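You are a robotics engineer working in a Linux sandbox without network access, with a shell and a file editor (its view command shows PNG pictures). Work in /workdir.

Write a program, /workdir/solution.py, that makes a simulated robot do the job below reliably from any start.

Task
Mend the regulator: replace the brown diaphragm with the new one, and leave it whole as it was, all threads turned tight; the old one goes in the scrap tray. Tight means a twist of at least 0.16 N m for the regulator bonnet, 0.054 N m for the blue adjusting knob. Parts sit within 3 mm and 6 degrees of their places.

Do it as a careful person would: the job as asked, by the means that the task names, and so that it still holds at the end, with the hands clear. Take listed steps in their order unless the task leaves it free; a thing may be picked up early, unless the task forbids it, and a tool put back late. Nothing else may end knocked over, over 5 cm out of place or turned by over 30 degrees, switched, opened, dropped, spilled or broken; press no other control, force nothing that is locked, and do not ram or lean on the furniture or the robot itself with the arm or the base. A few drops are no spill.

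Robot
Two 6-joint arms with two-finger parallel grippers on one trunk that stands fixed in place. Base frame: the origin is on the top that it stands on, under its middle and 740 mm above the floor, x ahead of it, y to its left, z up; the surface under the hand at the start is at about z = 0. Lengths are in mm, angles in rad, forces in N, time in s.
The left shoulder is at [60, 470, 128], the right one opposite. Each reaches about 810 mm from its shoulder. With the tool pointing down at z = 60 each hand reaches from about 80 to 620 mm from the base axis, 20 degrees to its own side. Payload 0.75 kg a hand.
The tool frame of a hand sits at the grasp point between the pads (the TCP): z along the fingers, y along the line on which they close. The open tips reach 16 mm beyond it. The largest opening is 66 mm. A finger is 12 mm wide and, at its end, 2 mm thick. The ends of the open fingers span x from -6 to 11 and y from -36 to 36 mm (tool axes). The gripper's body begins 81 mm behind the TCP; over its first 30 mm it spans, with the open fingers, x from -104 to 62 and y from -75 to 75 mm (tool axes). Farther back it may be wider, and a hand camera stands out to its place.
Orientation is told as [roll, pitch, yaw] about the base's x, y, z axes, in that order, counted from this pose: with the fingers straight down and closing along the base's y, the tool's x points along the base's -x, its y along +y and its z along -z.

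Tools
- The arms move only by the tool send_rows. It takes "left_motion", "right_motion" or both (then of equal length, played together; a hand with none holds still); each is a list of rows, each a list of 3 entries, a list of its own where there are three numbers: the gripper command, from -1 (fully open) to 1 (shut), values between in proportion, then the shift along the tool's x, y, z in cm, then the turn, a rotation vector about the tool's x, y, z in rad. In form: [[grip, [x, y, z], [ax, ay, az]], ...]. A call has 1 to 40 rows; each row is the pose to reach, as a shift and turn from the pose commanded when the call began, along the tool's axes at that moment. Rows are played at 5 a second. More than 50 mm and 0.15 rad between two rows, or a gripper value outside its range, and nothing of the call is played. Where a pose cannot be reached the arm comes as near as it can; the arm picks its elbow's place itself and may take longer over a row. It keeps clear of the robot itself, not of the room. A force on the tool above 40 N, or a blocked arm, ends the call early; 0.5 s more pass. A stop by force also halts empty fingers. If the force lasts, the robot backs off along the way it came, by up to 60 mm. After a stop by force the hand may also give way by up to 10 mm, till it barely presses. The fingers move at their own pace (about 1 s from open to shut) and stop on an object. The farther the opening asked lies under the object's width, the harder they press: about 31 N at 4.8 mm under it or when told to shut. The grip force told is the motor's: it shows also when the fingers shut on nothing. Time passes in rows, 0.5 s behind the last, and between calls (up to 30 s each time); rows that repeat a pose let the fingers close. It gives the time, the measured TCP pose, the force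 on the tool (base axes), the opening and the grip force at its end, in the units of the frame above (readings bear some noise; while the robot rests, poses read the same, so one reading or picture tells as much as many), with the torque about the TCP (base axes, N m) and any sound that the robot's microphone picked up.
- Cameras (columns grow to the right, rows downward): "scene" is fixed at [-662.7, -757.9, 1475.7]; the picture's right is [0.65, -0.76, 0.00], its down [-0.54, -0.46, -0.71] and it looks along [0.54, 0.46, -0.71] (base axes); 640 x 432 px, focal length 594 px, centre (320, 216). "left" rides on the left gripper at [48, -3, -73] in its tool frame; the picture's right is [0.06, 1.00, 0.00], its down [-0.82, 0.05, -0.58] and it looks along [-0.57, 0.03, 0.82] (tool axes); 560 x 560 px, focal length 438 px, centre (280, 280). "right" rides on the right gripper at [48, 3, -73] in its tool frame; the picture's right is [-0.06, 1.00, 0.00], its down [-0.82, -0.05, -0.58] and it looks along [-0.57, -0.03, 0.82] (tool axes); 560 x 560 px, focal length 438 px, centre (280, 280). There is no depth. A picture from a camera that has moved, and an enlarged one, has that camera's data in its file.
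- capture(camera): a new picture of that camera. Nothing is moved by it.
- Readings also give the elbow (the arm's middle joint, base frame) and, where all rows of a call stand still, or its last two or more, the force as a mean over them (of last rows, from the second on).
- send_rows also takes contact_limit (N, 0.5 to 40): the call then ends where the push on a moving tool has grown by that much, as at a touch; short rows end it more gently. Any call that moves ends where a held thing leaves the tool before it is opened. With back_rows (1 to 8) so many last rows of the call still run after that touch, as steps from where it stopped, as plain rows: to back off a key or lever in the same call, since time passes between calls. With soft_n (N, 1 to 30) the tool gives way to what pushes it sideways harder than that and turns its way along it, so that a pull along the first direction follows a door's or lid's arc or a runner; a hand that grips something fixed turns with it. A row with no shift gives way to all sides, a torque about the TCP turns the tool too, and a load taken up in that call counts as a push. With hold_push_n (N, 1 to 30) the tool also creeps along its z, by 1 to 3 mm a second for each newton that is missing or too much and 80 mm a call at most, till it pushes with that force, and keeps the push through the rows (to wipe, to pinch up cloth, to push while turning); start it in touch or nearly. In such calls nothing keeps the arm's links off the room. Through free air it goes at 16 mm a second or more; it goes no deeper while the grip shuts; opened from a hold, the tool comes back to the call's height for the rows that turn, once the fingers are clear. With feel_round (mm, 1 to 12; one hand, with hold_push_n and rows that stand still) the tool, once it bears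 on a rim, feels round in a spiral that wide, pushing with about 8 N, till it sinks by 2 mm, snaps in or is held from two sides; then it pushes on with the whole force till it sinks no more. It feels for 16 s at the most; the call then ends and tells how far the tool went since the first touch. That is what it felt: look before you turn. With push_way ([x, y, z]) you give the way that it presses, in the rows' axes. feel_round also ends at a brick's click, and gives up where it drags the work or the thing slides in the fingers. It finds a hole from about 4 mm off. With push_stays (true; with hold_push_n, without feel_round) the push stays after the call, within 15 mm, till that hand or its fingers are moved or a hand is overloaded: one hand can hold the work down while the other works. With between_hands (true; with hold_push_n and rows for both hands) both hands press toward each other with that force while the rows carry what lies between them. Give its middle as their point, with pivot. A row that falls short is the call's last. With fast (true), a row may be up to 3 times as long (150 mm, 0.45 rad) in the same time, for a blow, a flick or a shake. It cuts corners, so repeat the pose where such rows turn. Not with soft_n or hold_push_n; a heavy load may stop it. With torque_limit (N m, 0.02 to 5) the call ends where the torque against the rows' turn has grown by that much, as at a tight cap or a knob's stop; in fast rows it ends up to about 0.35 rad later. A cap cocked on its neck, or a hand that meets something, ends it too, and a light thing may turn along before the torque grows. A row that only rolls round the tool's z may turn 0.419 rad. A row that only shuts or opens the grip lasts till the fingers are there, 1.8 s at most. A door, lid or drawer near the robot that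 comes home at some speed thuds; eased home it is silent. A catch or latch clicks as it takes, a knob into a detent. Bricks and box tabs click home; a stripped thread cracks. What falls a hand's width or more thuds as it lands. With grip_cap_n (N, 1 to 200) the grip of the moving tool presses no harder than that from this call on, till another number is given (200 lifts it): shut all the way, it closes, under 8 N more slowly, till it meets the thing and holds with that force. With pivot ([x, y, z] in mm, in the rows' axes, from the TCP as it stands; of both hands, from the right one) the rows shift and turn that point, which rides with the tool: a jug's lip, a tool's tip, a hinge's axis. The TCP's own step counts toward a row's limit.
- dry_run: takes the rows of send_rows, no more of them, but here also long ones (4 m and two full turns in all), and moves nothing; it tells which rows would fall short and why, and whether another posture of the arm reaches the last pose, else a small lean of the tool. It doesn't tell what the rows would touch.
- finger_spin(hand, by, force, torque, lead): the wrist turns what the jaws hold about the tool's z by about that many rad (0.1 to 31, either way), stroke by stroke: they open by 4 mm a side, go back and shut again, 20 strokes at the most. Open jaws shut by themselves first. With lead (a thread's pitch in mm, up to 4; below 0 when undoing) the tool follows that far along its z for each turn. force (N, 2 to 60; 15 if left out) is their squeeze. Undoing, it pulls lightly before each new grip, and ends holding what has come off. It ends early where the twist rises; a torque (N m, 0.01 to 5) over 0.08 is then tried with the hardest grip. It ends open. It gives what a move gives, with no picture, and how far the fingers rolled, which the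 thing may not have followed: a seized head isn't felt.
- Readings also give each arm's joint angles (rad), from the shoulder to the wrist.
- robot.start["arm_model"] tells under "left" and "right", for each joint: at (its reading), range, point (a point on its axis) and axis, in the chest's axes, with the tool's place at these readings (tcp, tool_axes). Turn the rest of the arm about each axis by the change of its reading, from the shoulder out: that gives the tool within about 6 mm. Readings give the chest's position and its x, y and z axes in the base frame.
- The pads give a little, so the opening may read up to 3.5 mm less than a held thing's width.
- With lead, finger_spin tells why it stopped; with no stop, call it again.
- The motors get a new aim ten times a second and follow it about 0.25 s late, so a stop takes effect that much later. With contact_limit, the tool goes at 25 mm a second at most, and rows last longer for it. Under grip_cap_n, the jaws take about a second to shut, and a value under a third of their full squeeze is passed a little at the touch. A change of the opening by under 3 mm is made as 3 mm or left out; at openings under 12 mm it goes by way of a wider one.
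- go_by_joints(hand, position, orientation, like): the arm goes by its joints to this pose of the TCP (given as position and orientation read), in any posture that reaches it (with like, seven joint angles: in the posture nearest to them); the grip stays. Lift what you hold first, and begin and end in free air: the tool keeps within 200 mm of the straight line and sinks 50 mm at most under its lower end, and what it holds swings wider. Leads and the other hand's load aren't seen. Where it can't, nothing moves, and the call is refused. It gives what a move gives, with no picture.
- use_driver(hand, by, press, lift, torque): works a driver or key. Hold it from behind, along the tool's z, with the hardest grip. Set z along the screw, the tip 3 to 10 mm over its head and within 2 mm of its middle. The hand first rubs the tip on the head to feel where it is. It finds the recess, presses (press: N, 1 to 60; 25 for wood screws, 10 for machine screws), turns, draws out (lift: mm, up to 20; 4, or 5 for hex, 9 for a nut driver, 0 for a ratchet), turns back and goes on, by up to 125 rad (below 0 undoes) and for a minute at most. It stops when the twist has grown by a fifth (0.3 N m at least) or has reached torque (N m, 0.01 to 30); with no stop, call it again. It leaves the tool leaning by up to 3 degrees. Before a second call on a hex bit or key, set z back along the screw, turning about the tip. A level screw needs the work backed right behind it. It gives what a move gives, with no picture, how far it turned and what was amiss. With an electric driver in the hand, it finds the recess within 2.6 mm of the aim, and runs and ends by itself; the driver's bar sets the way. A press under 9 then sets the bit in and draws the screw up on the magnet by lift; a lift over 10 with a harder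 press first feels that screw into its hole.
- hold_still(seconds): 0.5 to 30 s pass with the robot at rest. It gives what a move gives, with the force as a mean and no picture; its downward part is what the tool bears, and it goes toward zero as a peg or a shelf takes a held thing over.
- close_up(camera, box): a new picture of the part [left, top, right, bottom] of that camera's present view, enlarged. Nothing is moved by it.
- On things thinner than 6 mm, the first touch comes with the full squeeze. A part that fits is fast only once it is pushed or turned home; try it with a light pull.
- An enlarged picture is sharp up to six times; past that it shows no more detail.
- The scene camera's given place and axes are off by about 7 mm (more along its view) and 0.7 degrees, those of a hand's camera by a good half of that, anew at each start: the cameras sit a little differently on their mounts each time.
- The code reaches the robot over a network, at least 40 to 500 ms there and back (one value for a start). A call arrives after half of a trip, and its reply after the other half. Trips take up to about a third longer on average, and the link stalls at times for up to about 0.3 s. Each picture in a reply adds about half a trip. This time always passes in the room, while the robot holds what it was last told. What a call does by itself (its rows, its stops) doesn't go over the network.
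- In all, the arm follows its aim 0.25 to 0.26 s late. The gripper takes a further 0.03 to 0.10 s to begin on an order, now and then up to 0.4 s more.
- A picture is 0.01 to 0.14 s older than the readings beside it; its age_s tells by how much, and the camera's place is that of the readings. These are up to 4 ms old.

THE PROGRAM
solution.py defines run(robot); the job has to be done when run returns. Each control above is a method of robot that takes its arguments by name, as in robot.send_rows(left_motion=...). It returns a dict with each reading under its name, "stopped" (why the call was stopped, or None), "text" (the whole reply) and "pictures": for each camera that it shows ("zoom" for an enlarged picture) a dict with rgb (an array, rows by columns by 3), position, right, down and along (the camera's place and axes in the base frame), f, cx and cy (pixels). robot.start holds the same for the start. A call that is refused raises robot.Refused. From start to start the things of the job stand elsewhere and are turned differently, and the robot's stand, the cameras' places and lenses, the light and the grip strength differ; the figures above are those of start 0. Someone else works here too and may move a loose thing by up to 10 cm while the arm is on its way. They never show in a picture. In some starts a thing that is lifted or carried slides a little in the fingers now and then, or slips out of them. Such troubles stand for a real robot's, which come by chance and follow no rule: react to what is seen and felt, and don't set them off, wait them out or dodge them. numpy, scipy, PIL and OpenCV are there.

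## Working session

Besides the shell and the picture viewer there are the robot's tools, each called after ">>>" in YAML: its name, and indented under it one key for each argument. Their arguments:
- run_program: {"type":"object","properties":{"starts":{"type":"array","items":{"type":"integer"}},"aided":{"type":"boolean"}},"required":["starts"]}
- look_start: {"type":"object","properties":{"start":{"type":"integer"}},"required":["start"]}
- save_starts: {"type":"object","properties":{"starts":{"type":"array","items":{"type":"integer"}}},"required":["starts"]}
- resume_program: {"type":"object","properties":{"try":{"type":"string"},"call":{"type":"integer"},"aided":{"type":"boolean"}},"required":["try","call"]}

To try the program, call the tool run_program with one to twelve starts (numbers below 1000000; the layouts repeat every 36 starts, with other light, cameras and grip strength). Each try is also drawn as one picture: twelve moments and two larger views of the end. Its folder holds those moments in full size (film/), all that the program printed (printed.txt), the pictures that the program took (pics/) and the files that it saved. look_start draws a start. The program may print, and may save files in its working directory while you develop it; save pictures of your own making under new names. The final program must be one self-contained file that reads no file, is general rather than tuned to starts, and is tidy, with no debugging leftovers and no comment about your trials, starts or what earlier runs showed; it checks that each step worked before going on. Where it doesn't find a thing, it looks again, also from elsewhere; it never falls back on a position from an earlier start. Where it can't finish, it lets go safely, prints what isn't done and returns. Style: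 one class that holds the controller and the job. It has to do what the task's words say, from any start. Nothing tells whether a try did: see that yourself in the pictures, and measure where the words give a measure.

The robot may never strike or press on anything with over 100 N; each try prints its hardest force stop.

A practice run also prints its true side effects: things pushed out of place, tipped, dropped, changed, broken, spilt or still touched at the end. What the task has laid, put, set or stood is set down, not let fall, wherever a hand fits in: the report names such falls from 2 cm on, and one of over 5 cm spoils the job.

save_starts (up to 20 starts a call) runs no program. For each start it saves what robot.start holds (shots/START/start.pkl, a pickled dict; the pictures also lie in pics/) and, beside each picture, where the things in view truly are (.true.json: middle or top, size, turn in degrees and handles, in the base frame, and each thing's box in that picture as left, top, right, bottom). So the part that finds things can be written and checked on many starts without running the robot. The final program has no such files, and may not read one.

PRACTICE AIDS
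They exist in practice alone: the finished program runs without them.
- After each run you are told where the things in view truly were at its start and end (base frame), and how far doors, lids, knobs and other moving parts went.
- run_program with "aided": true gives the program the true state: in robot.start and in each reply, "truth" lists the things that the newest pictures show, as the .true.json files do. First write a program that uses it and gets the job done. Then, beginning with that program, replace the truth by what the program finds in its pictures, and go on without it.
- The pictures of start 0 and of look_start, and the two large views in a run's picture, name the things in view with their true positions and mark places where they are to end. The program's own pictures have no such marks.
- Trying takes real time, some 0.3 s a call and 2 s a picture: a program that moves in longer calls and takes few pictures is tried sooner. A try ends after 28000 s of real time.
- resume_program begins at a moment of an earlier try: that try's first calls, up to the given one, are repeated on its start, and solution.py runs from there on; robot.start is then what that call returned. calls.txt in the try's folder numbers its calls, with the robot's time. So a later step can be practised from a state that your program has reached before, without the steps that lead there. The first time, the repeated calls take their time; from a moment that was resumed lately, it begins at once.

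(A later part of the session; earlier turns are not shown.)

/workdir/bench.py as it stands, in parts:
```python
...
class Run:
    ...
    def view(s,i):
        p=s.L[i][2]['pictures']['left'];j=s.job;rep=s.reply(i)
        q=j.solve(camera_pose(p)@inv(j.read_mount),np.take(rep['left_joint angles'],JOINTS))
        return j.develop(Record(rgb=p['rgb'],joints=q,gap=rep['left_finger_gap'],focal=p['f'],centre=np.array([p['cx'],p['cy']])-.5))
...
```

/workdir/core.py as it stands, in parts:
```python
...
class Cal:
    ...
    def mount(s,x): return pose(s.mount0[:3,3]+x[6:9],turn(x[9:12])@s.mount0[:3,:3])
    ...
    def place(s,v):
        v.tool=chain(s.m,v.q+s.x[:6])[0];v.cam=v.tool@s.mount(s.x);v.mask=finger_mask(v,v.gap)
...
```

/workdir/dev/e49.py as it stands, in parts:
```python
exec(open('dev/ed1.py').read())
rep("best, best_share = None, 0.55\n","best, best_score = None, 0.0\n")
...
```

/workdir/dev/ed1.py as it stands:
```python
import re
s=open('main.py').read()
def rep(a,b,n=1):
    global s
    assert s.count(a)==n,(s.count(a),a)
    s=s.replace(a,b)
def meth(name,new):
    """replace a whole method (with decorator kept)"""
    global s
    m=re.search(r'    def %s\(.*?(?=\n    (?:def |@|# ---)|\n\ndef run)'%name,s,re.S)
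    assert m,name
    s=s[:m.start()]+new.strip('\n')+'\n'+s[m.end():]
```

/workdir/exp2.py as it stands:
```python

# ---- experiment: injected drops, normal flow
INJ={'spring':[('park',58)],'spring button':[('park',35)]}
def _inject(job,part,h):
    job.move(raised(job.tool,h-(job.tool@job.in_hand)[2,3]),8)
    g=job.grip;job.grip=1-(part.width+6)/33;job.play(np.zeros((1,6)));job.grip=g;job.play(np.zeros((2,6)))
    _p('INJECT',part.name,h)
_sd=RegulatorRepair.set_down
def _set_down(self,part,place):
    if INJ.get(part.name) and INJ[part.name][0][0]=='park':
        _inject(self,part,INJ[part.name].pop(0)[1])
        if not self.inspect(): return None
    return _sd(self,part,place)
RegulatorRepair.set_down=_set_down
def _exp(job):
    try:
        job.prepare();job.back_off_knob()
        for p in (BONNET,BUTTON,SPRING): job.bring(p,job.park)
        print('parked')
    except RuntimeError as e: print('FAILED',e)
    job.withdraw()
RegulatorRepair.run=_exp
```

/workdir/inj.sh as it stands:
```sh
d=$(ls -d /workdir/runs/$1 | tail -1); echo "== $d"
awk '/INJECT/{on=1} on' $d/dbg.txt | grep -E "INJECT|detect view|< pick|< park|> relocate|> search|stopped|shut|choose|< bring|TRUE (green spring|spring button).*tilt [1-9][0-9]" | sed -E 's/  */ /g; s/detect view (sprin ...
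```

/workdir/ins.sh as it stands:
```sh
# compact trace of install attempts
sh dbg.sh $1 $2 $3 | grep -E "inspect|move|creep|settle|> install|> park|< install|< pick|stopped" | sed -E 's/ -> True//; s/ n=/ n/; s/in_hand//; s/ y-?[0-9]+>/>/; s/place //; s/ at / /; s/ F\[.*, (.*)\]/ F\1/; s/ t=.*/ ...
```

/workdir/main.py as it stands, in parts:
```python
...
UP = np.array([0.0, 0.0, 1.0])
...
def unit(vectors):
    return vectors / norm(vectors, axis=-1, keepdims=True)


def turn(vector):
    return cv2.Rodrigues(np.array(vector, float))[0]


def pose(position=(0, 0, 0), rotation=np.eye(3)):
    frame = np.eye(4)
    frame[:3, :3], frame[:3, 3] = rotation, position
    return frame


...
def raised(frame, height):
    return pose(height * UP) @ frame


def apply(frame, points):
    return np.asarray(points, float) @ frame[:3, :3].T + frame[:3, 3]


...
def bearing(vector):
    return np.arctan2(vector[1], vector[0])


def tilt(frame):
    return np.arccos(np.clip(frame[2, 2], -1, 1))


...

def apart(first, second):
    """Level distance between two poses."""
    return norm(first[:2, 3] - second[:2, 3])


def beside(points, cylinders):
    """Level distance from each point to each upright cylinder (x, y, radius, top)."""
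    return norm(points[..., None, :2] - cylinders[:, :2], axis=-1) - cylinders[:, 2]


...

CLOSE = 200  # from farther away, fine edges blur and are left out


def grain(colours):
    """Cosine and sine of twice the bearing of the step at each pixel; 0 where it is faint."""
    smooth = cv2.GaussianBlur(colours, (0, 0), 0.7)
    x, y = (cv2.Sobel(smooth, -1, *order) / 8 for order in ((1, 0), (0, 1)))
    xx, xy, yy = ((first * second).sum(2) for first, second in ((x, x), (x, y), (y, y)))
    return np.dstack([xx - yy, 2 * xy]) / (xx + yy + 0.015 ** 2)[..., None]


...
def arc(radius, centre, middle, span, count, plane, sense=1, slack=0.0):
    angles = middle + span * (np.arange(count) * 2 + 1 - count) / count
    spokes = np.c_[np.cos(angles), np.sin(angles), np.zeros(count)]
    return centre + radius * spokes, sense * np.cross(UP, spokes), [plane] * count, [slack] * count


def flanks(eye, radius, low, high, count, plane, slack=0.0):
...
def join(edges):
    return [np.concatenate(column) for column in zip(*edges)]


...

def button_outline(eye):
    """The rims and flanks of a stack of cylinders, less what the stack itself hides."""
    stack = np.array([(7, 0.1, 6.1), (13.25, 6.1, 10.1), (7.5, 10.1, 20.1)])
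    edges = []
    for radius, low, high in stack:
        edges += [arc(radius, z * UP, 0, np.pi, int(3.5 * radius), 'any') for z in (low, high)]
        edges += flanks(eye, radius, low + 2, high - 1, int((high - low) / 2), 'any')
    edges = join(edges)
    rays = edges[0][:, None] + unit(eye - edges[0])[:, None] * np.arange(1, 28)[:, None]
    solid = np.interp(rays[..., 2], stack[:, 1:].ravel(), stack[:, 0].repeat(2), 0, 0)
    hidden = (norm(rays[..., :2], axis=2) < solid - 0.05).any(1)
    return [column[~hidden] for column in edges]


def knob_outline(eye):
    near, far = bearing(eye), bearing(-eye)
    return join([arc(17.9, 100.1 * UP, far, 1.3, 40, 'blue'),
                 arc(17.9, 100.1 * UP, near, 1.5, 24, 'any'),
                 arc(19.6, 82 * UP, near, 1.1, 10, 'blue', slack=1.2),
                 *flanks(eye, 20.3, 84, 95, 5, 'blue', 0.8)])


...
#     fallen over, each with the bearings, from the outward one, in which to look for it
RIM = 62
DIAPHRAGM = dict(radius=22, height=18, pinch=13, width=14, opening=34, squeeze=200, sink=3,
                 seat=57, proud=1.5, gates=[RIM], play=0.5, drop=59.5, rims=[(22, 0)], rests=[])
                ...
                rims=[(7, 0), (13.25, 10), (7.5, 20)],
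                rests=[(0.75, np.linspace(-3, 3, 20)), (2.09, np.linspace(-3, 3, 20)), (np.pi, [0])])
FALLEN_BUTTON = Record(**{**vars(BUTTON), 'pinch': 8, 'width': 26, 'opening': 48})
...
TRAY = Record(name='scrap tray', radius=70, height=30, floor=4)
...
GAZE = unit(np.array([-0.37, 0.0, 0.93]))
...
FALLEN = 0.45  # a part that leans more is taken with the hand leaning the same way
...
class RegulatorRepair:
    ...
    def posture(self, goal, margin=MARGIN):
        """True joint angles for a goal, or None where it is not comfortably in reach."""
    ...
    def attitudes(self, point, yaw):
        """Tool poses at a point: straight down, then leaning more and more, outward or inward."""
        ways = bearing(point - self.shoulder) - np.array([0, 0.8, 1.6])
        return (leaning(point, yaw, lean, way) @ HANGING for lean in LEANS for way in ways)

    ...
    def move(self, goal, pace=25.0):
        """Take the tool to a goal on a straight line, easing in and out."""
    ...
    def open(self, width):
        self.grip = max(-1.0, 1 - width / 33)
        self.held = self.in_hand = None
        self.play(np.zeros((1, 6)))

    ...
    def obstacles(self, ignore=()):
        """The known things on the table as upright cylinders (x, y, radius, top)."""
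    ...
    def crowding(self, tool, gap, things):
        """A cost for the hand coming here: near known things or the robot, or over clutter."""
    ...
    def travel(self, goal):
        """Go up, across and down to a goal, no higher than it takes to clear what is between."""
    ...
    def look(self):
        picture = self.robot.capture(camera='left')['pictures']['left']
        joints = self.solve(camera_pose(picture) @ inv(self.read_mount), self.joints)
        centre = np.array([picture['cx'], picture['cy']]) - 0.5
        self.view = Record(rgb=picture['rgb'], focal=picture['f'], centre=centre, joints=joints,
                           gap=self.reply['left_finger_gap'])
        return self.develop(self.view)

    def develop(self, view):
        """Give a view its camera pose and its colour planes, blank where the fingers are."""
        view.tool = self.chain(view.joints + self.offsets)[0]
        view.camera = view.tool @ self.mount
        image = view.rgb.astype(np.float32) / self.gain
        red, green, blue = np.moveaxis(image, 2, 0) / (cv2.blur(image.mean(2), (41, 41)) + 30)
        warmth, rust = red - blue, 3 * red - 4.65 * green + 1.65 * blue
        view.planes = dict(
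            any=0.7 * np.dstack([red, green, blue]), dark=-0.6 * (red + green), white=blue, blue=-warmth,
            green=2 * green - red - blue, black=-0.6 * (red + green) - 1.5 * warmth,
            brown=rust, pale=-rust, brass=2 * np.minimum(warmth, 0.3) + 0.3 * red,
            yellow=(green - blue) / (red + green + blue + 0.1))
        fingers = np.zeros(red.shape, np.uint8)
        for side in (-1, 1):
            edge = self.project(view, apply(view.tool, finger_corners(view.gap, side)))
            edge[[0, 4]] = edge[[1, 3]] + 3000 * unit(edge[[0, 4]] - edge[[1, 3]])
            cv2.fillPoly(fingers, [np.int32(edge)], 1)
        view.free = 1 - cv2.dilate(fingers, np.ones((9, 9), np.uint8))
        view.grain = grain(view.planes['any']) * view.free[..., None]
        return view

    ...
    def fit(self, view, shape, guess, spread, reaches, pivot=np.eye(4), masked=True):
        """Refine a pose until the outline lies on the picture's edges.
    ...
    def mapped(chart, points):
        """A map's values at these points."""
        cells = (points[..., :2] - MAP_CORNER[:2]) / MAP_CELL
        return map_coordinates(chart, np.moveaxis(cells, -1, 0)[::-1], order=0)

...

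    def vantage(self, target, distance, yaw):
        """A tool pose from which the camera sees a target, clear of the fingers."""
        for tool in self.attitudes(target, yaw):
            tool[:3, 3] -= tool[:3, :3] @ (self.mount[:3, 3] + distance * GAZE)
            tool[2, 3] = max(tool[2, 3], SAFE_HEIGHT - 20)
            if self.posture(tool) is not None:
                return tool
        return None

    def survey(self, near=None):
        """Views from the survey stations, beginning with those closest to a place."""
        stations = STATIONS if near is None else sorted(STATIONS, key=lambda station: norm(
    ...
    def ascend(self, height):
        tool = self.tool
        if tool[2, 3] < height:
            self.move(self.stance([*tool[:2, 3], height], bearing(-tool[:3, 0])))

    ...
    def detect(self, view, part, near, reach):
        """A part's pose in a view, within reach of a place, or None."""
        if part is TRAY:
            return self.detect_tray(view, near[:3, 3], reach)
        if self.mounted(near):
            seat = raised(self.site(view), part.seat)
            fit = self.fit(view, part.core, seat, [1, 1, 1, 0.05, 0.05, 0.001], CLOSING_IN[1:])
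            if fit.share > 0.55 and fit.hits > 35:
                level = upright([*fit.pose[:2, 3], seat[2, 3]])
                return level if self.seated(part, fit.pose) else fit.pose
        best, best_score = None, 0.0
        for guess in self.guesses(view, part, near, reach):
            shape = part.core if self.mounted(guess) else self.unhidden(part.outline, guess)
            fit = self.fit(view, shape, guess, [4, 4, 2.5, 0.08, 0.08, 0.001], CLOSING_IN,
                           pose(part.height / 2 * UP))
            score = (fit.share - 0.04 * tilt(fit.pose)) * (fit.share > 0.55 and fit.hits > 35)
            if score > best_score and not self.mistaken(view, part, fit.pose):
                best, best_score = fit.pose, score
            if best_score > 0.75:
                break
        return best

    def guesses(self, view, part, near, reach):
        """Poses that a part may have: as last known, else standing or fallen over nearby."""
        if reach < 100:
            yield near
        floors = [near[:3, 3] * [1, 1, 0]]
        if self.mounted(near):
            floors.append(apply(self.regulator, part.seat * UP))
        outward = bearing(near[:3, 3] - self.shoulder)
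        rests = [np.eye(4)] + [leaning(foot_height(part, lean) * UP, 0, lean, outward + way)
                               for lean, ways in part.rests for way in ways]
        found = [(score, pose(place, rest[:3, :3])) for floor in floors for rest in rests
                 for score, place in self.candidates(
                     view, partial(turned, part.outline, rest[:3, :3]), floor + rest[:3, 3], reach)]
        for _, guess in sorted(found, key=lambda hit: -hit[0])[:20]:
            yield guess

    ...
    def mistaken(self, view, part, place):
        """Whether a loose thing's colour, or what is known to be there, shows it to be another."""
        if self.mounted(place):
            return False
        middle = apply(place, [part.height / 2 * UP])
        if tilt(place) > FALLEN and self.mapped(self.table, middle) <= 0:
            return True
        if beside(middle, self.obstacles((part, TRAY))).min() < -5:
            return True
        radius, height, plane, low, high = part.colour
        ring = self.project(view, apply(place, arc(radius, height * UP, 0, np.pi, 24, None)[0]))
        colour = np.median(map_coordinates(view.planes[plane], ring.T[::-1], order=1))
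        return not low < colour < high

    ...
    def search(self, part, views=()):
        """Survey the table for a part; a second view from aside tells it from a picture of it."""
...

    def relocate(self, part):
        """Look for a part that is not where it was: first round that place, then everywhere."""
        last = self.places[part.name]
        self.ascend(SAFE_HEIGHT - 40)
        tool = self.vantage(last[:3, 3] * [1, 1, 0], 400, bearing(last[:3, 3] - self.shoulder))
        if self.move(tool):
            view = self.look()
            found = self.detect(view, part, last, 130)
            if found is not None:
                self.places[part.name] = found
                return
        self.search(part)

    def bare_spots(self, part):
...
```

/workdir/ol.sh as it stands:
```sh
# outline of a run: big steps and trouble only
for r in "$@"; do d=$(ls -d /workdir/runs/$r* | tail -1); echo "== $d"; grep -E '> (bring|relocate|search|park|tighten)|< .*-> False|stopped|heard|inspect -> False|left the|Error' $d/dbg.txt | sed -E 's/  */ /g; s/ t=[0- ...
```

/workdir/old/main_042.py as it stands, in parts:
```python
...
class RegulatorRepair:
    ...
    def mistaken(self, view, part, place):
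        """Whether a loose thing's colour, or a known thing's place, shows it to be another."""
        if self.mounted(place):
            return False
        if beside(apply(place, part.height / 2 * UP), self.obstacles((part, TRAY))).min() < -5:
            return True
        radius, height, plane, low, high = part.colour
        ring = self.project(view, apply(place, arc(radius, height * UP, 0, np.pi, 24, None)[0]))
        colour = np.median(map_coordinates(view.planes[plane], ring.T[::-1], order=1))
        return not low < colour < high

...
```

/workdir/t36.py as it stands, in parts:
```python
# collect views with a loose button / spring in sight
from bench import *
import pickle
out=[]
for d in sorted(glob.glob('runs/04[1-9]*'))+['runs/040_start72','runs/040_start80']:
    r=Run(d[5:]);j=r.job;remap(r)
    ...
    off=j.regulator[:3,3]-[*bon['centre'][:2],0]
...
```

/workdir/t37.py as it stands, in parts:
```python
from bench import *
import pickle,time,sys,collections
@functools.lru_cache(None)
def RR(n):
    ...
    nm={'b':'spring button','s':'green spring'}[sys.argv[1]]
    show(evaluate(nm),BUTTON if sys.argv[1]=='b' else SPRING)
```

View /workdir/v/a.jpg

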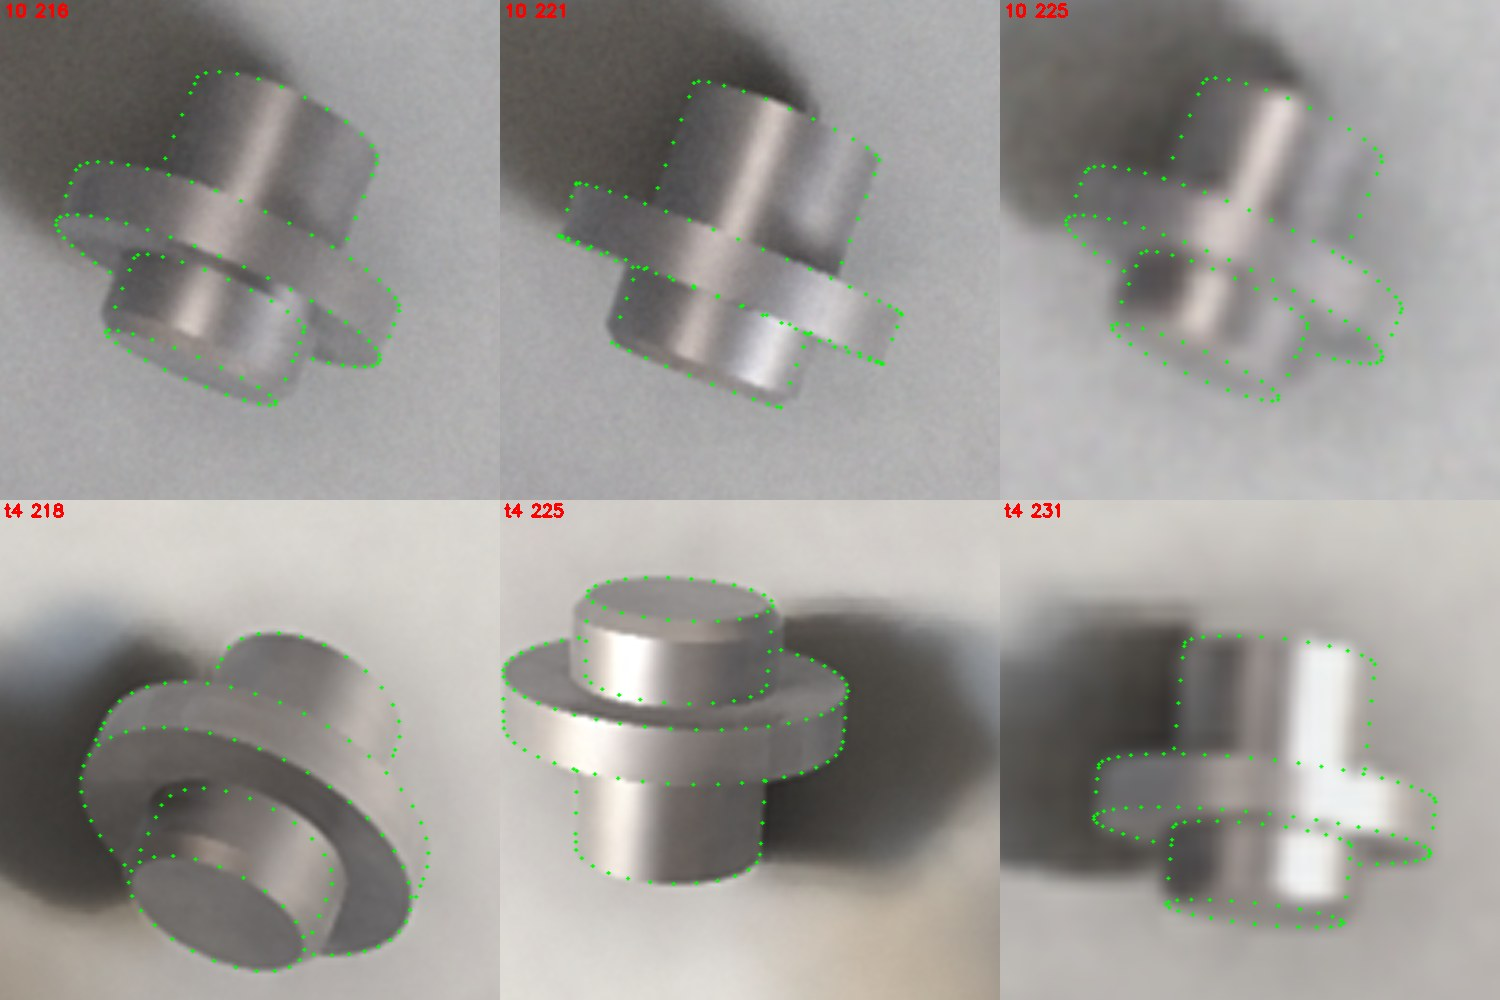

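```bash
cd /workdir && cat > dev/e50.py <<'EOF'
exec(open('dev/ed1.py').read())
a=s.index('def button_outline');b=s.index('def knob_outline')
s=s[:a]+'''def button_outline(eye):
    """The rims and flanks of a turned profile (radius, height), less what it hides itself."""
    profile = np.array([(7, 0.1), (8, 1.1), (8, 6.1), (13.25, 6.1), (13.25, 10.1), (7.5, 10.1),
                        (7.5, 20.1)])
    edges = [arc(radius, z * UP, 0, np.pi, int(3.5 * radius), 'any') for radius, z in profile]
    for (radius, low), (_, high) in zip(profile[1::2], profile[2::2]):
        edges += flanks(eye, radius, low + 1.5, high - 1, int((high - low) / 2), 'any')
    edges = join(edges)
    rays = edges[0][:, None] + unit(eye - edges[0])[:, None] * np.arange(1, 28)[:, None]
    solid = np.interp(rays[..., 2], profile[:, 1], profile[:, 0], 0, 0)
    hidden = (norm(rays[..., :2], axis=2) < solid - 0.05).any(1)
    return [column[~hidden] for column in edges]


'''+s[b:]
rep("""                rests=[(0.75, np.linspace(-3, 3, 20)), (2.09, np.linspace(-3, 3, 20)), (np.pi, [0])])""",
"""                rests=[(0.75, ALL_ROUND), (2.09, ALL_ROUND), (np.pi, [0])])""")
rep("RIM = 62\n","RIM, ALL_ROUND = 62, np.linspace(-np.pi, np.pi, 40, endpoint=False)\n")
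rep("""def grain(colours):
    \"\"\"Cosine and sine of twice the bearing of the step at each pixel; 0 where it is faint.\"\"\"
    smooth = cv2.GaussianBlur(colours, (0, 0), 0.7)
    x, y = (cv2.Sobel(smooth, -1, *order) / 8 for order in ((1, 0), (0, 1)))
    xx, xy, yy = ((first * second).sum(2) for first, second in ((x, x), (x, y), (y, y)))
""","""def grain(colours, spread):
    \"\"\"Cosine and sine of twice the bearing of the steps round each pixel; 0 where they are faint.\"\"\"
    smooth = cv2.GaussianBlur(colours, (0, 0), 0.7)
    x, y = (cv2.Sobel(smooth, -1, *order) / 8 for order in ((1, 0), (0, 1)))
    xx, xy, yy = (cv2.GaussianBlur((first * second).sum(2), (0, 0), spread)
                  for first, second in ((x, x), (x, y), (y, y)))
""")
rep("grain(view.planes['any'])","grain(view.planes['any'], SP * view.focal / view.camera[2, 3])")
rep("CLOSE = 200 ","SP = 0.45\nCLOSE = 200 ")
rep("""            score = (fit.share - 0.04 * tilt(fit.pose)) * (fit.share > 0.55 and fit.hits > 35)
""","""            score = (fit.share - oddity(part, fit.pose)) * (fit.share > 0.55 and fit.hits > 35)
""")
rep("best_score > 0.75:","best_score > 0.72:")
rep('''def apart(first''','''def oddity(part, frame):
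    """How unlikely a part is to lie so: fallen over, or at a lean at which it would not rest."""
    lean = tilt(frame)
    return 0.02 * lean + 0.6 * min(abs(lean - rest) for rest in (0, *dict(part.rests)))


def apart(first''')
open('main.py','w').write(s)
EOF
python3 dev/e50.py && python3 t36.py && sed -i 's/^if __name__==.__main__.:/if __name__=="__main__":\n    if len(sys.argv)>2: M.SP=float(sys.argv[2])/' t37.py && (timeout 570 python3 t37.py b 0.45 > /tmp/a.txt 2>&1 & timeout 570 python3 t37.py b 0.1 > /tmp/b.txt 2>&1; wait; cat /tmp/a.txt /tmp/b.txt)
```

```text
Counter({('green spring', False, 0): 63, ('spring button', True, 0): 47, ('spring button', False, 0): 45, ('spring button', False, 2): 27, ('spring button', True, 2): 24, ('spring button', False, 1): 16, ('green spring', False, 1): 12, ('green spring', False, 2): 12, ('green spring', True, 2): 12, ('spring button', True, 1): 7, ('spring button', True, 3): 4, ('green spring', True, 0): 3, ('green spring', True, 1): 1, ('green spring', True, 3): 1, ('spring button', False, 3): 1})
Still running in the background as job /tmp/bash_jobs.1000/04381ff98709 (pid 12478).
```

```bash
cd /workdir && export OMP_NUM_THREADS=1 OPENBLAS_NUM_THREADS=1 && sed -i 's/^import pickle,time,sys,collections/import pickle,time,sys,collections\ncv2.setNumThreads(1)/' t37.py && (python3 t37.py b 0.45 > /tmp/a.txt 2>&1 & python3 t37.py b 0.1 > /tmp/b.txt 2>&1; wait; cat /tmp/a.txt /tmp/b.txt)
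```

```text
Still running in the background as job /tmp/bash_jobs.1000/742d3f43cf39 (pid 12516).
```

```bash
cat /tmp/a.txt /tmp/b.txt | sed "s/_start/_/g; s/'//g"
```

```text
spring button [((far, fallen, none), 14), ((far, fallen, ok), 9), ((far, fallen, tilt), 4), ((far, fallen, wrong), 2), ((far, up, none), 3), ((far, up, ok), 26), ((far, up, tilt), 1), ((near, fallen, none), 2), ((near, fallen, ok), 51), ((near, up, ok), 59)] cpu 567
[(043_1, 295, none, 380, 0), (043_10, 391, none, 401, 43), (043_4, 232, none, 372, 0), (044_1, 231, none, 421, 0), (044_10, 166, tilt, 388, 180), (044_13, 161, none, 390, 120), (044_13, 164, none, 422, 120), (044_13, 166, none, 395, 120), (044_13, 172, wrong, 388, 120), (044_13, 177, none, 415, 120), (044_13, 180, none, 479, 120), (046_1, 174, tilt, 382, 180), (046_10, 221, none, 119, 120), (046_10, 225, none, 386, 120), (046_10, 228, none, 373, 120), (046_10, 234, none, 415, 120), (046_4, 169, tilt, 372, 180), (046_4, 231, none, 385, 120), (046_4, 233, none, 404, 120), (046_4, 241, none, 387, 120), (046_4, 244, none, 401, 120), (046_7, 163, tilt, 387, 180), (046_7, 205, none, 130, 119), (040_72, 270, wrong, 508, 43), (040_72, 273, none, 492, 43), (040_80, 184, tilt, 415, 0)]
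```

```bash
cat /tmp/b.txt | head -20 | cut -c1-400; ls -la /tmp/a.txt /tmp/b.txt
```

```text
spring button [(('far', 'fallen', 'none'), 14), (('far', 'fallen', 'ok'), 9), (('far', 'fallen', 'tilt'), 4), (('far', 'fallen', 'wrong'), 2), (('far', 'up', 'none'), 3), (('far', 'up', 'ok'), 26), (('far', 'up', 'tilt'), 1), (('near', 'fallen', 'none'), 2), (('near', 'fallen', 'ok'), 51), (('near', 'up', 'ok'), 59)] cpu 567
[('043_start1', 295, 'none', 380, 0), ('043_start10', 391, 'none', 401, 43), ('043_start4', 232, 'none', 372, 0), ('044_start1', 231, 'none', 421, 0), ('044_start10', 166, 'tilt', 388, 180), ('044_start13', 161, 'none', 390, 120), ('044_start13', 164, 'none', 422, 120), ('044_start13', 166, 'none', 395, 120), ('044_start13', 172, 'wrong', 388, 120), ('044_start13', 177, 'none', 415, 120), ('044_st
-rw-r--r-- 1 agent agent    0 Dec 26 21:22 /tmp/a.txt
-rw-r--r-- 1 agent agent 1348 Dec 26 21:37 /tmp/b.txt
```

```bash
cd /workdir && cat > dev/e51.py <<'EOF'
exec(open('dev/ed1.py').read())
rep("""                     view, partial(turned, part.outline, rest[:3, :3]), floor + rest[:3, 3], reach)]
""","""                     view, partial(turned, part.outline, rest[:3, :3]), floor + rest[:3, 3], reach)
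                 if tilt(rest) < FALLEN or self.mapped(self.table, place[None]) > 0]
""")
rep("""        middle = apply(place, [part.height / 2 * UP])
        if tilt(place) > FALLEN and self.mapped(self.table, middle) <= 0:
            return True
        if beside(middle, self.obstacles((part, TRAY))).min() < -5:
""","""        if beside(apply(place, part.height / 2 * UP), self.obstacles((part, TRAY))).min() < -5:
""")
meth('vantage','''
    def vantage(self, target, distance, yaw):
        """A tool pose from which the camera sees a target, clear of the fingers."""
        things = self.obstacles()
        for tool in self.attitudes(target, yaw):
            tool[:3, 3] -= tool[:3, :3] @ (self.mount[:3, 3] + distance * GAZE)
            tool[2, 3] = max(tool[2, 3], 0.7 * distance)
            if self.posture(tool) is not None and self.crowding(tool, 66, things) < 20:
                return tool
        return None
''')
meth('relocate','''
    def relocate(self, part):
        """Look for a part that is not where it was: first round that place, then everywhere."""
        last = self.places[part.name]
        for distance in (400,) if self.held else (230, 400):
            tool = self.vantage(last[:3, 3] * [1, 1, 0], distance, bearing(last[:3, 3] - self.shoulder))
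            if tool is not None and self.travel(tool):
                found = self.detect(self.look(), part, last, 130)
                if found is not None:
                    self.places[part.name] = found
                    return
        self.search(part)
''')
open('main.py','w').write(s)
EOF
python3 dev/e51.py; sed -i 's/@functools.lru_cache(None)/@functools.lru_cache(2)/; s/show(evaluate(nm),/show(evaluate(nm,eval(sys.argv[3]) if len(sys.argv)>3 else lambda o:True),/' t37.py
export OMP_NUM_THREADS=1 OPENBLAS_NUM_THREADS=1; (python3 t37.py b 0.45 "lambda o:o[4]>10" > /tmp/a.txt 2>&1 & python3 t37.py b 0.1 "lambda o:o[4]>10" > /tmp/b.txt 2>&1; wait; cat /tmp/a.txt /tmp/b.txt | sed "s/_start/_/g; s/'//g")
```

```text
spring button [((far, fallen, none), 8), ((far, fallen, ok), 15), ((far, fallen, tilt), 5), ((far, fallen, wrong), 1), ((near, fallen, none), 1), ((near, fallen, ok), 52)] cpu 237
[(043_10, 391, none, 401, 43), (044_10, 166, tilt, 388, 180), (044_13, 164, none, 422, 120), (044_13, 166, none, 395, 120), (044_13, 177, none, 415, 120), (044_13, 180, tilt, 479, 120), (046_1, 174, tilt, 382, 180), (046_10, 225, none, 386, 120), (046_4, 169, tilt, 372, 180), (046_4, 231, none, 385, 120), (046_4, 233, none, 404, 120), (046_4, 244, none, 401, 120), (046_7, 163, tilt, 387, 180), (046_7, 205, none, 130, 119), (040_72, 270, wrong, 508, 43)]
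spring button [((far, fallen, none), 8), ((far, fallen, ok), 15), ((far, fallen, tilt), 5), ((far, fallen, wrong), 1), ((near, fallen, none), 3), ((near, fallen, ok), 50)] cpu 236
[(043_10, 391, none, 401, 43), (044_10, 166, tilt, 388, 180), (044_13, 164, none, 422, 120), (044_13, 166, none, 395, 120), (044_13, 177, none, 415, 120), (044_13, 180, tilt, 479, 120), (046_1, 174, tilt, 382, 180), (046_10, 225, none, 386, 120), (046_4, 169, tilt, 372, 180), (046_4, 231, none, 385, 120), (046_4, 233, none, 404, 120), (046_4, 244, none, 401, 120), (046_7, 163, tilt, 387, 180), (046_7, 205, none, 130, 119), (046_7, 208, none, 96, 119), (046_7, 227, none, 130, 119), (040_72, 270, wrong, 508, 43)]
```

```bash
cd /workdir && cat > dev/e52.py <<'EOF'
exec(open('dev/ed1.py').read())
meth('vantage','''
    def vantage(self, target, distance, yaw):
        """A tool pose from which the camera sees a target, clear of the fingers."""
        for tool in self.attitudes(target, yaw):
            tool[:3, 3] -= tool[:3, :3] @ (self.mount[:3, 3] + distance * GAZE)
            tool[2, 3] = max(tool[2, 3], 0.7 * distance)
            if self.posture(tool) is not None:
                return tool
        return None
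''')
meth('relocate','''
    def relocate(self, part):
        """Look for a part that is not where it was: first round that place, then everywhere."""
        last = self.places[part.name]
        for distance in (400,) if part.radius > 25 else (230, 400):
            self.ascend(0.65 * distance)
            spot = last[:3, 3] * [1, 1, 0]
            tool = self.vantage(spot, distance, bearing(spot - self.shoulder))
            if tool is None or self.crowding(tool, 66, self.obstacles()) > 20:
                continue
            found = self.detect(self.look(), part, last, 130) if self.travel(tool) else None
            if found is not None:
                self.places[part.name] = found
                return
        self.search(part)
''')
rep("SP = 0.45\n","")
rep("SP * view.focal","0.45 * view.focal")
open('main.py','w').write(s)
EOF
python3 dev/e52.py
python3 - <<'EOF'
s=open('/workdir/exp2.py').read()
s=s.replace("    job.move(raised(job.tool,h-(job.tool@job.in_hand)[2,3]),8)\n","    job.move(raised(job.tool,h-(job.tool@job.in_hand)[2,3]),8)\n    if part.name=='spring': job.move(job.tool@pose(rotation=turn([0,-0.45,0])),8) or job.move(job.tool@pose(rotation=turn([0.45,0,0])),8)\n").replace("('park',58)","('park',25)")
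open('/workdir/exp2.py','w').write(s)
EOF
cat main.py hook.py exp2.py > solution.py && python3 -c "import solution"
```

```text
(no output)
```

>>> run_program:
  starts: [10,4,20,2,5]
  aided: true

```text
start 10: the program ran to its end; ended at 986 s after 536 calls; force stops 0; side effects: none; picture: runs/047_start10/film.png
truly, at the start (base frame, mm): new diaphragm middle [148.0, 179.0, 9.0], turned 34.0 degrees; regulator bonnet middle [250.0, 170.0, 84.0], turned -90.0 degrees; blue adjusting knob middle [250.0, 170.0, 129.0], turned -90.0 degrees; scrap tray top [298.0, -147.0, 4.0], turned -107.0 degrees; leaflet middle [439.0, 195.0, 133.0], turned -99.0 degrees; red hose middle [275.0, -437.0, 5.0]; red hose plug middle [368.0, -510.0, 9.0], turned -90.0 degrees; red hose plug middle [368.0, -365.0, 9.0], turned -90.0 degrees; blue hose plug middle [368.0, -305.0, 9.0], turned -90.0 degrees; work gloves middle [518.0, 576.0, 13.0], turned -170.0 degrees; hose chart middle [630.0, -600.0, 148.0], turned -90.0 degrees
truly, at the end (base frame, mm): new diaphragm middle [148.0, 179.0, 9.0], turned 34.0 degrees; green spring middle [250.0, 170.0, 77.0], turned -90.0 degrees; spring button middle [258.0, 430.0, 11.0], turned -170.0 degrees; regulator bonnet middle [190.0, 320.0, 32.0], turned 23.0 degrees; brown diaphragm middle [250.0, 170.0, 66.0], turned -90.0 degrees; scrap tray top [298.0, -147.0, 4.0], turned -107.0 degrees; red hose middle [275.0, -437.0, 5.0]; red hose plug middle [368.0, -510.0, 9.0], turned -90.0 degrees; red hose plug middle [368.0, -365.0, 9.0], turned -90.0 degrees; leaflet middle [439.0, 195.0, 133.0], turned -99.0 degrees; blue hose plug middle [368.0, -305.0, 9.0], turned -90.0 degrees; work gloves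 middle [518.0, 576.0, 13.0], turned -170.0 degrees; hose chart middle [630.0, -600.0, 148.0], turned -90.0 degrees
FAILED the spring button could not be put in its place
calls 537 t 986.1 cpu 107

start 4: the program ran to its end; ended at 502 s after 272 calls; force stops 0; side effects: none; picture: runs/047_start4/film.png
truly, at the start (base frame, mm): new diaphragm middle [342.0, -29.0, 9.0], turned 39.0 degrees; regulator bonnet middle [300.0, 120.0, 84.0], turned -90.0 degrees; blue adjusting knob middle [300.0, 120.0, 129.0], turned -90.0 degrees; scrap tray top [218.0, -81.0, 4.0], turned -68.0 degrees; scrap tray middle [218.0, -81.0, 15.0], turned -68.0 degrees; leaflet middle [629.0, 160.0, 133.0], turned -90.0 degrees; work gloves middle [568.0, 526.0, 13.0], turned -170.0 degrees; blue hose plug middle [418.0, -355.0, 9.0], turned -90.0 degrees
truly, at the end (base frame, mm): new diaphragm middle [342.0, -29.0, 9.0], turned 39.0 degrees; green spring middle [288.0, 357.0, 16.0], turned -145.0 degrees; spring button middle [332.0, 286.0, 10.0], turned -167.0 degrees; regulator bonnet middle [204.0, 245.0, 32.0], turned -109.0 degrees; blue adjusting knob middle [204.0, 245.0, 80.0], turned -110.0 degrees; brown diaphragm middle [300.0, 120.0, 66.0], turned -90.0 degrees; scrap tray top [218.0, -81.0, 4.0], turned -68.0 degrees; red hose middle [325.0, -487.0, 5.0]; red hose plug middle [418.0, -415.0, 9.0], turned -90.0 degrees; red hose plug middle [418.0, -560.0, 9.0], turned -90.0 degrees; blue hose plug middle [418.0, -355.0, 9.0], turned -90.0 degrees; work gloves middle [568.0, 526.0, 13.0], turned -170.0 degrees; leaflet middle [629.0, 160.0, 133.0], turned -90.0 degrees
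parked
calls 273 t 502.2 cpu 28

start 20: the program ran to its end; ended at 734 s after 320 calls; force stops 0; side effects: none; picture: runs/047_start20/film.png
truly, at the start (base frame, mm): new diaphragm middle [155.0, -24.0, 9.0], turned -69.0 degrees; regulator bonnet middle [300.0, 120.0, 84.0], turned -90.0 degrees; blue adjusting knob middle [300.0, 120.0, 129.0], turned -90.0 degrees; scrap tray top [272.0, -88.0, 4.0], turned -115.0 degrees; scrap tray middle [272.0, -88.0, 15.0], turned -115.0 degrees; leaflet middle [574.0, 19.0, 133.0], turned -93.0 degrees
truly, at the end (base frame, mm): new diaphragm middle [170.0, 197.0, 9.0], turned -6.0 degrees; green spring middle [146.0, 288.0, 16.0], turned 97.0 degrees; spring button middle [402.0, 339.0, 10.0], turned -122.0 degrees; regulator bonnet middle [286.0, 278.0, 32.0], turned 53.0 degrees; blue adjusting knob middle [286.0, 278.0, 80.0], turned 52.0 degrees; brown diaphragm middle [300.0, 120.0, 66.0], turned -90.0 degrees; scrap tray top [272.0, -88.0, 4.0], turned -115.0 degrees; red hose middle [325.0, -487.0, 5.0]; red hose plug middle [418.0, -415.0, 9.0], turned -90.0 degrees; red hose plug middle [418.0, -560.0, 9.0], turned -90.0 degrees; blue hose plug middle [418.0, -355.0, 9.0], turned -90.0 degrees
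parked
calls 321 t 733.7 cpu 52

start 2: the program ran to its end; ended at 1261 s after 568 calls; force stops 1, the hardest at 59 N; side effects: none; picture: runs/047_start2/film.png
truly, at the start (base frame, mm): new diaphragm middle [36.0, 145.0, 9.0], turned -128.0 degrees; regulator bonnet middle [150.0, 320.0, 84.0], turned -90.0 degrees; blue adjusting knob middle [150.0, 320.0, 129.0], turned -90.0 degrees; scrap tray top [272.0, 44.0, 4.0], turned -80.0 degrees; leaflet middle [384.0, 376.0, 133.0], turned -77.0 degrees; hose chart middle [530.0, -450.0, 148.0], turned -90.0 degrees; red hose plug middle [268.0, -360.0, 9.0], turned -90.0 degrees; red hose middle [175.0, -287.0, 5.0]; scrap tray middle [272.0, 44.0, 15.0], turned -80.0 degrees; work gloves middle [418.0, 726.0, 13.0], turned -170.0 degrees; blue hose plug middle [268.0, -155.0, 9.0], turned -90.0 degrees
truly, at the end (base frame, mm): new diaphragm middle [171.0, 661.0, 9.0], turned 118.0 degrees; green spring middle [201.0, 606.0, 16.0], turned -20.0 degrees; spring button middle [219.0, 712.0, 10.0], turned 157.0 degrees; regulator bonnet middle [226.0, 177.0, 32.0], turned 135.0 degrees; blue adjusting knob middle [226.0, 177.0, 80.0], turned 131.0 degrees; brown diaphragm middle [150.0, 320.0, 66.0], turned -90.0 degrees; scrap tray top [272.0, 44.0, 4.0], turned -80.0 degrees; hose chart middle [530.0, -450.0, 148.0], turned -90.0 degrees; red hose plug middle [268.0, -360.0, 9.0], turned -90.0 degrees; work gloves middle [418.0, 726.0, 13.0], turned -170.0 degrees; leaflet middle [411.0, 383.0, 133.0], turned -82.0 degrees; red hose middle [175.0, -287.0, 5.0]; blue hose plug middle [268.0, -155.0, 9.0], turned -90.0 degrees
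parked
calls 569 t 1260.4 cpu 64

start 5: the program ran to its end; ended at 511 s after 296 calls; force stops 0; side effects: none; picture: runs/047_start5/film.png
truly, at the start (base frame, mm): new diaphragm middle [134.0, 163.0, 9.0], turned 92.0 degrees; regulator bonnet middle [250.0, 270.0, 84.0], turned -90.0 degrees; blue adjusting knob middle [250.0, 270.0, 129.0], turned -90.0 degrees; scrap tray top [264.0, 97.0, 4.0], turned -148.0 degrees; red hose plug middle [368.0, -410.0, 9.0], turned -90.0 degrees; red hose middle [275.0, -337.0, 5.0]; red hose plug middle [368.0, -265.0, 9.0], turned -90.0 degrees; hose chart middle [630.0, -500.0, 148.0], turned -90.0 degrees; leaflet middle [530.0, 190.0, 133.0], turned -81.0 degrees; scrap tray middle [264.0, 97.0, 15.0], turned -148.0 degrees; blue hose plug middle [368.0, -205.0, 9.0], turned -90.0 degrees
truly, at the end (base frame, mm): new diaphragm middle [261.0, 426.0, 9.0], turned -168.0 degrees; green spring middle [232.0, 645.0, 16.0], turned -89.0 degrees; spring button middle [270.0, 577.0, 10.0], turned -114.0 degrees; regulator bonnet middle [372.0, 486.0, 32.0], turned -52.0 degrees; blue adjusting knob middle [372.0, 486.0, 80.0], turned -56.0 degrees; brown diaphragm middle [250.0, 270.0, 66.0], turned -90.0 degrees; scrap tray top [264.0, 97.0, 4.0], turned -148.0 degrees; red hose plug middle [368.0, -410.0, 9.0], turned -90.0 degrees; red hose middle [275.0, -337.0, 5.0]; red hose plug middle [368.0, -265.0, 9.0], turned -90.0 degrees; work gloves middle [518.0, 676.0, 13.0], turned -170.0 degrees; hose chart middle [630.0, -500.0, 148.0], turned -90.0 degrees; blue hose plug middle [368.0, -205.0, 9.0], turned -90.0 degrees
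parked
calls 297 t 510.9 cpu 25
```

```bash
cd /workdir && sed -i 's/^awk/awk/; s/|choose|/|/; s/|shut|/|/; s/|< pick|/|< pick -> F|/' inj.sh && for s in 10 4 20 2 5; do sh inj.sh 047_start$s 70 | sed -E 's/ +;/;/g; s/det 40 -> //g; s/ y-?[0-9]+>/>/g'; done
```

```text
== /workdir/runs/047_start10
 220 INJECT spring button 35; 221 < park -> False; 226 <[260 513. 19] t-0>; 226 < pick -> False; 233 <[261 513 20] t-0>; 237 <[261 513 20] t-0>; 240 T [261, 511, 20] tilt 180; 258 <[264 430 16. ] t119>; 258 < park -> False; 265 <[263 431 16] t119>; 269 <[263 431 16] t119>; 270 T [264, 419, 11] tilt 120; 287 <[267 429 15] t119>; 287 < park -> False; 292 <[266 429 16. ] t118>; 295 <[267 430 16] t119>; 298 T [259, 433, 23] tilt 119; 311 <[267 429 16] t118>; 311 < park -> False; 316 <[267 429 15] t119>; 321 <[267 429 16. ] t119>; 324 T [261, 432, 24] tilt 119; 337 <[266 429 16] t118>; 337 < park -> False; 342 <[267 430 15] t118>; 345 <[267 430 16. ] t119>; 346 T [259, 429, 11] tilt 119; 361 <[266 430. 16] t118>; 361 < park -> False; 366 <[266 429 15] t118>; 369 <[266 430 16. ] t119>; 371 <[266 430 16. ] t119>; 372 T [260, 433, 11] tilt 119; 387 <[267 429 15] t118>; 387 < park -> False; 392 <[267 429 15] t118>; 395 <[267 429 16. ] t119>; 396 T [259, 429, 11] tilt 119; 411 <[266 430. 16] t118>; 411 < park -> False; 416 <[267. 430. 16] t118>; 419 <[266 430 16] t119>; 422 T [259, 430, 24] tilt 119; 435 <[267 430 16] t119>; 435 < park -> False; 440 <[267 430 15] t118>; 444 <[267 430 15] t119>; 445 T [259, 431, 12] tilt 119; 460 <[267 430 16. ] t118>; 460 < park -> False; 465 <[267 430 15] t118>; 469 <[267 430 16] t119>; 470 T [259, 431, 11] tilt 119; 485 <[267 429 16] t118>; 485 < park -> False; 490 <[267 429 15] t118>; 493 <[268 429 16] t119>; 496 T [259, 429, 23] tilt 119; 509 <[267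 430 16] t119>; 509 < park -> False; 514 <[267 430 16] t119>; 518 <[267 430 16] t119>; 521 T [261, 434, 24] tilt 119; 534 <[266 430 16] t118>; 534 < park -> False;
== /workdir/runs/047_start4
 182 INJECT spring button 35; 183 < park -> False; 188 <[330 279 -0] t0>; 188 < pick -> False; 192 <[331 280 -0] t0>; 195 <[331 280 0] t0>; 215 <[329 279 0] t0>; 215 < park -> True; 215 < bring -> None; 221 <[295. 115 61. ] t0>; 225 <[295 116. 60] t0>; 237 T [295, 353, 40] tilt 25; 239 INJECT spring 25; 240 < park -> False; 245 <[314 335 -0] t2>; 245 < pick -> False; 249 <[312 334 -1] t1>; 253 <[313 334 -0] t1>; 270 <[286 350 -0] t0>; 270 < park -> True; 270 < bring -> None;
== /workdir/runs/047_start20
 210 INJECT spring button 35; 211 < park -> False; 216 None; 217 > relocate spring button; 219 > search spring button; 223 det 220 -> None; 225 det 220 -> <[137 271 -0] t0>; 228 <[137 271 0] t0>; 228 < pick -> False; 232 < pick -> False; 237 <[137 270 0] t0>; 242 <[137 270 -0. ] t0>; 260 <[397 327 -0] t0>; 260 < park -> True; 260 < bring -> None; 266 <[289 110 60] t0>; 270 <[289 110 61] t0>; 282 T [147, 282, 42] tilt 22; 285 INJECT spring 25; 286 < park -> False; 293 <[129 260 -0] t1>; 293 < pick -> False; 298 <[129 259 -0] t0>; 301 <[129 259 -0] t0>; 318 <[138 279 -0] t0>; 318 < park -> True; 318 < bring -> None;
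== /workdir/runs/047_start2
 396 INJECT spring button 35; 397 T [224, 691, 12] tilt 43; 397 < park -> False; 398 T [224, 690, 12] tilt 43; 403 <[226 683 4] t42>; 403 < pick -> False; 404 T [227, 676, 12] tilt 43; 410 None; 411 T [233, 646, 12] tilt 43; 411 > relocate spring button; 412 T [235, 637, 12] tilt 43; 414 det 130 -> <[237. 632 3] t43>; 414 < pick -> False; 415 T [240, 611, 12] tilt 43; 420 <[243 594 4] t42>; 420 < pick -> False; 421 T [245, 588, 12] tilt 43; 426 <[246 576. 4. ] t43>; 426 < pick -> False; 435 <[245 574 3] t43>; 447 <[245 574 3] t44>; 450 T [250, 572, 23] tilt 44; 470 <[221 708. 0] t1>; 470 < park -> True; 476 <[221 708 0] t1>; 480 <[221 708 0. ] t1>; 501 <[221 709 -0] t0>; 501 < park -> True; 501 < bring -> None; 509 <[145 316 60] t0>; 515 <[146 316 60] t0>; 529 INJECT spring 25; 530 < park -> False; 536 <[193 597 -1] t1>; 536 < pick -> False; 542 <[193 597 -1] t2>; 549 <[193 597 -1] t2>; 566 <[201 604 -1] t1>; 566 < park -> True; 566 < bring -> None;
== /workdir/runs/047_start5
 204 INJECT spring button 35; 205 < park -> False; 210 <[273 585 0] t0>; 210 < pick -> False; 214 <[273 585 -0] t0>; 220 <[273 585 -0] t0>; 237 <[267 578 -0] t0>; 237 < park -> True; 237 < bring -> None; 244 <[247 270 61] t0>; 248 <[248. 270 61. ] t0>; 261 T [237, 646, 40] tilt 25; 263 INJECT spring 25; 264 < park -> False; 269 <[248 664 -1] t1>; 269 < pick -> False; 273 <[248. 664 -1] t1>; 277 <[247 664 -1] t1>; 294 <[229. 647 -1] t1>; 294 < park -> True; 294 < bring -> None;
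```

```bash
cd /workdir && grep -c "" main.py && python3 -c "import main" && sh ol.sh 047_start2 | cut -c1-2500; grep -n "TRUE leaflet\|stopped\|force on the tool" runs/047_start2/dbg.txt | cut -c1-200 | head -20
```

```text
1494
== /workdir/runs/047_start20
 60 > search scrap tray (view,view,view,view,view,view,view,view,view,; 63 > search new  (view,view,view,view,view,view,view,view,view,view); 66 > bring new  g; 84 > park new ; 136 > bring bonnet g; 172 > park bonnet; 188 > bring spring button g; 202 > park spring button; 211 inspect -> False ; 211 < park -> False ; 217 > relocate spring button; 219 > search spring button; 228 < pick -> False ; 232 < pick -> False ; 246 > park spring button; 260 > bring spring g; 274 > park spring; 286 inspect -> False ; 286 < park -> False ; 293 < pick -> False ; 305 > park spring;
5:   1       TRUE leaflet [384.0, 376.0, 133.0] tilt 0 [0.0, 265.0]
834: 335     !! stopped in row 13 (left hand): the force on the tool passed its limit at 59 N (the readings are from after the stop); the commanded pose is now the measured one stops so far: 1, the ha
1210: 433        TRUE leaflet [388.0, 377.0, 133.0] tilt 0 [0.0, 265.0]
1212: 434        TRUE leaflet [398.0, 379.0, 133.0] tilt 0 [0.0, 265.0]
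1220: 438        TRUE leaflet [408.0, 382.0, 133.0] tilt 0 [0.0, 265.0]
1223: 439        TRUE leaflet [409.0, 383.0, 133.0] tilt 0 [0.0, 265.0]
1225: 440        TRUE leaflet [410.0, 383.0, 133.0] tilt 0 [0.0, 265.0]
1240: 450        TRUE leaflet [411.0, 383.0, 133.0] tilt 0 [0.0, 265.0]
```

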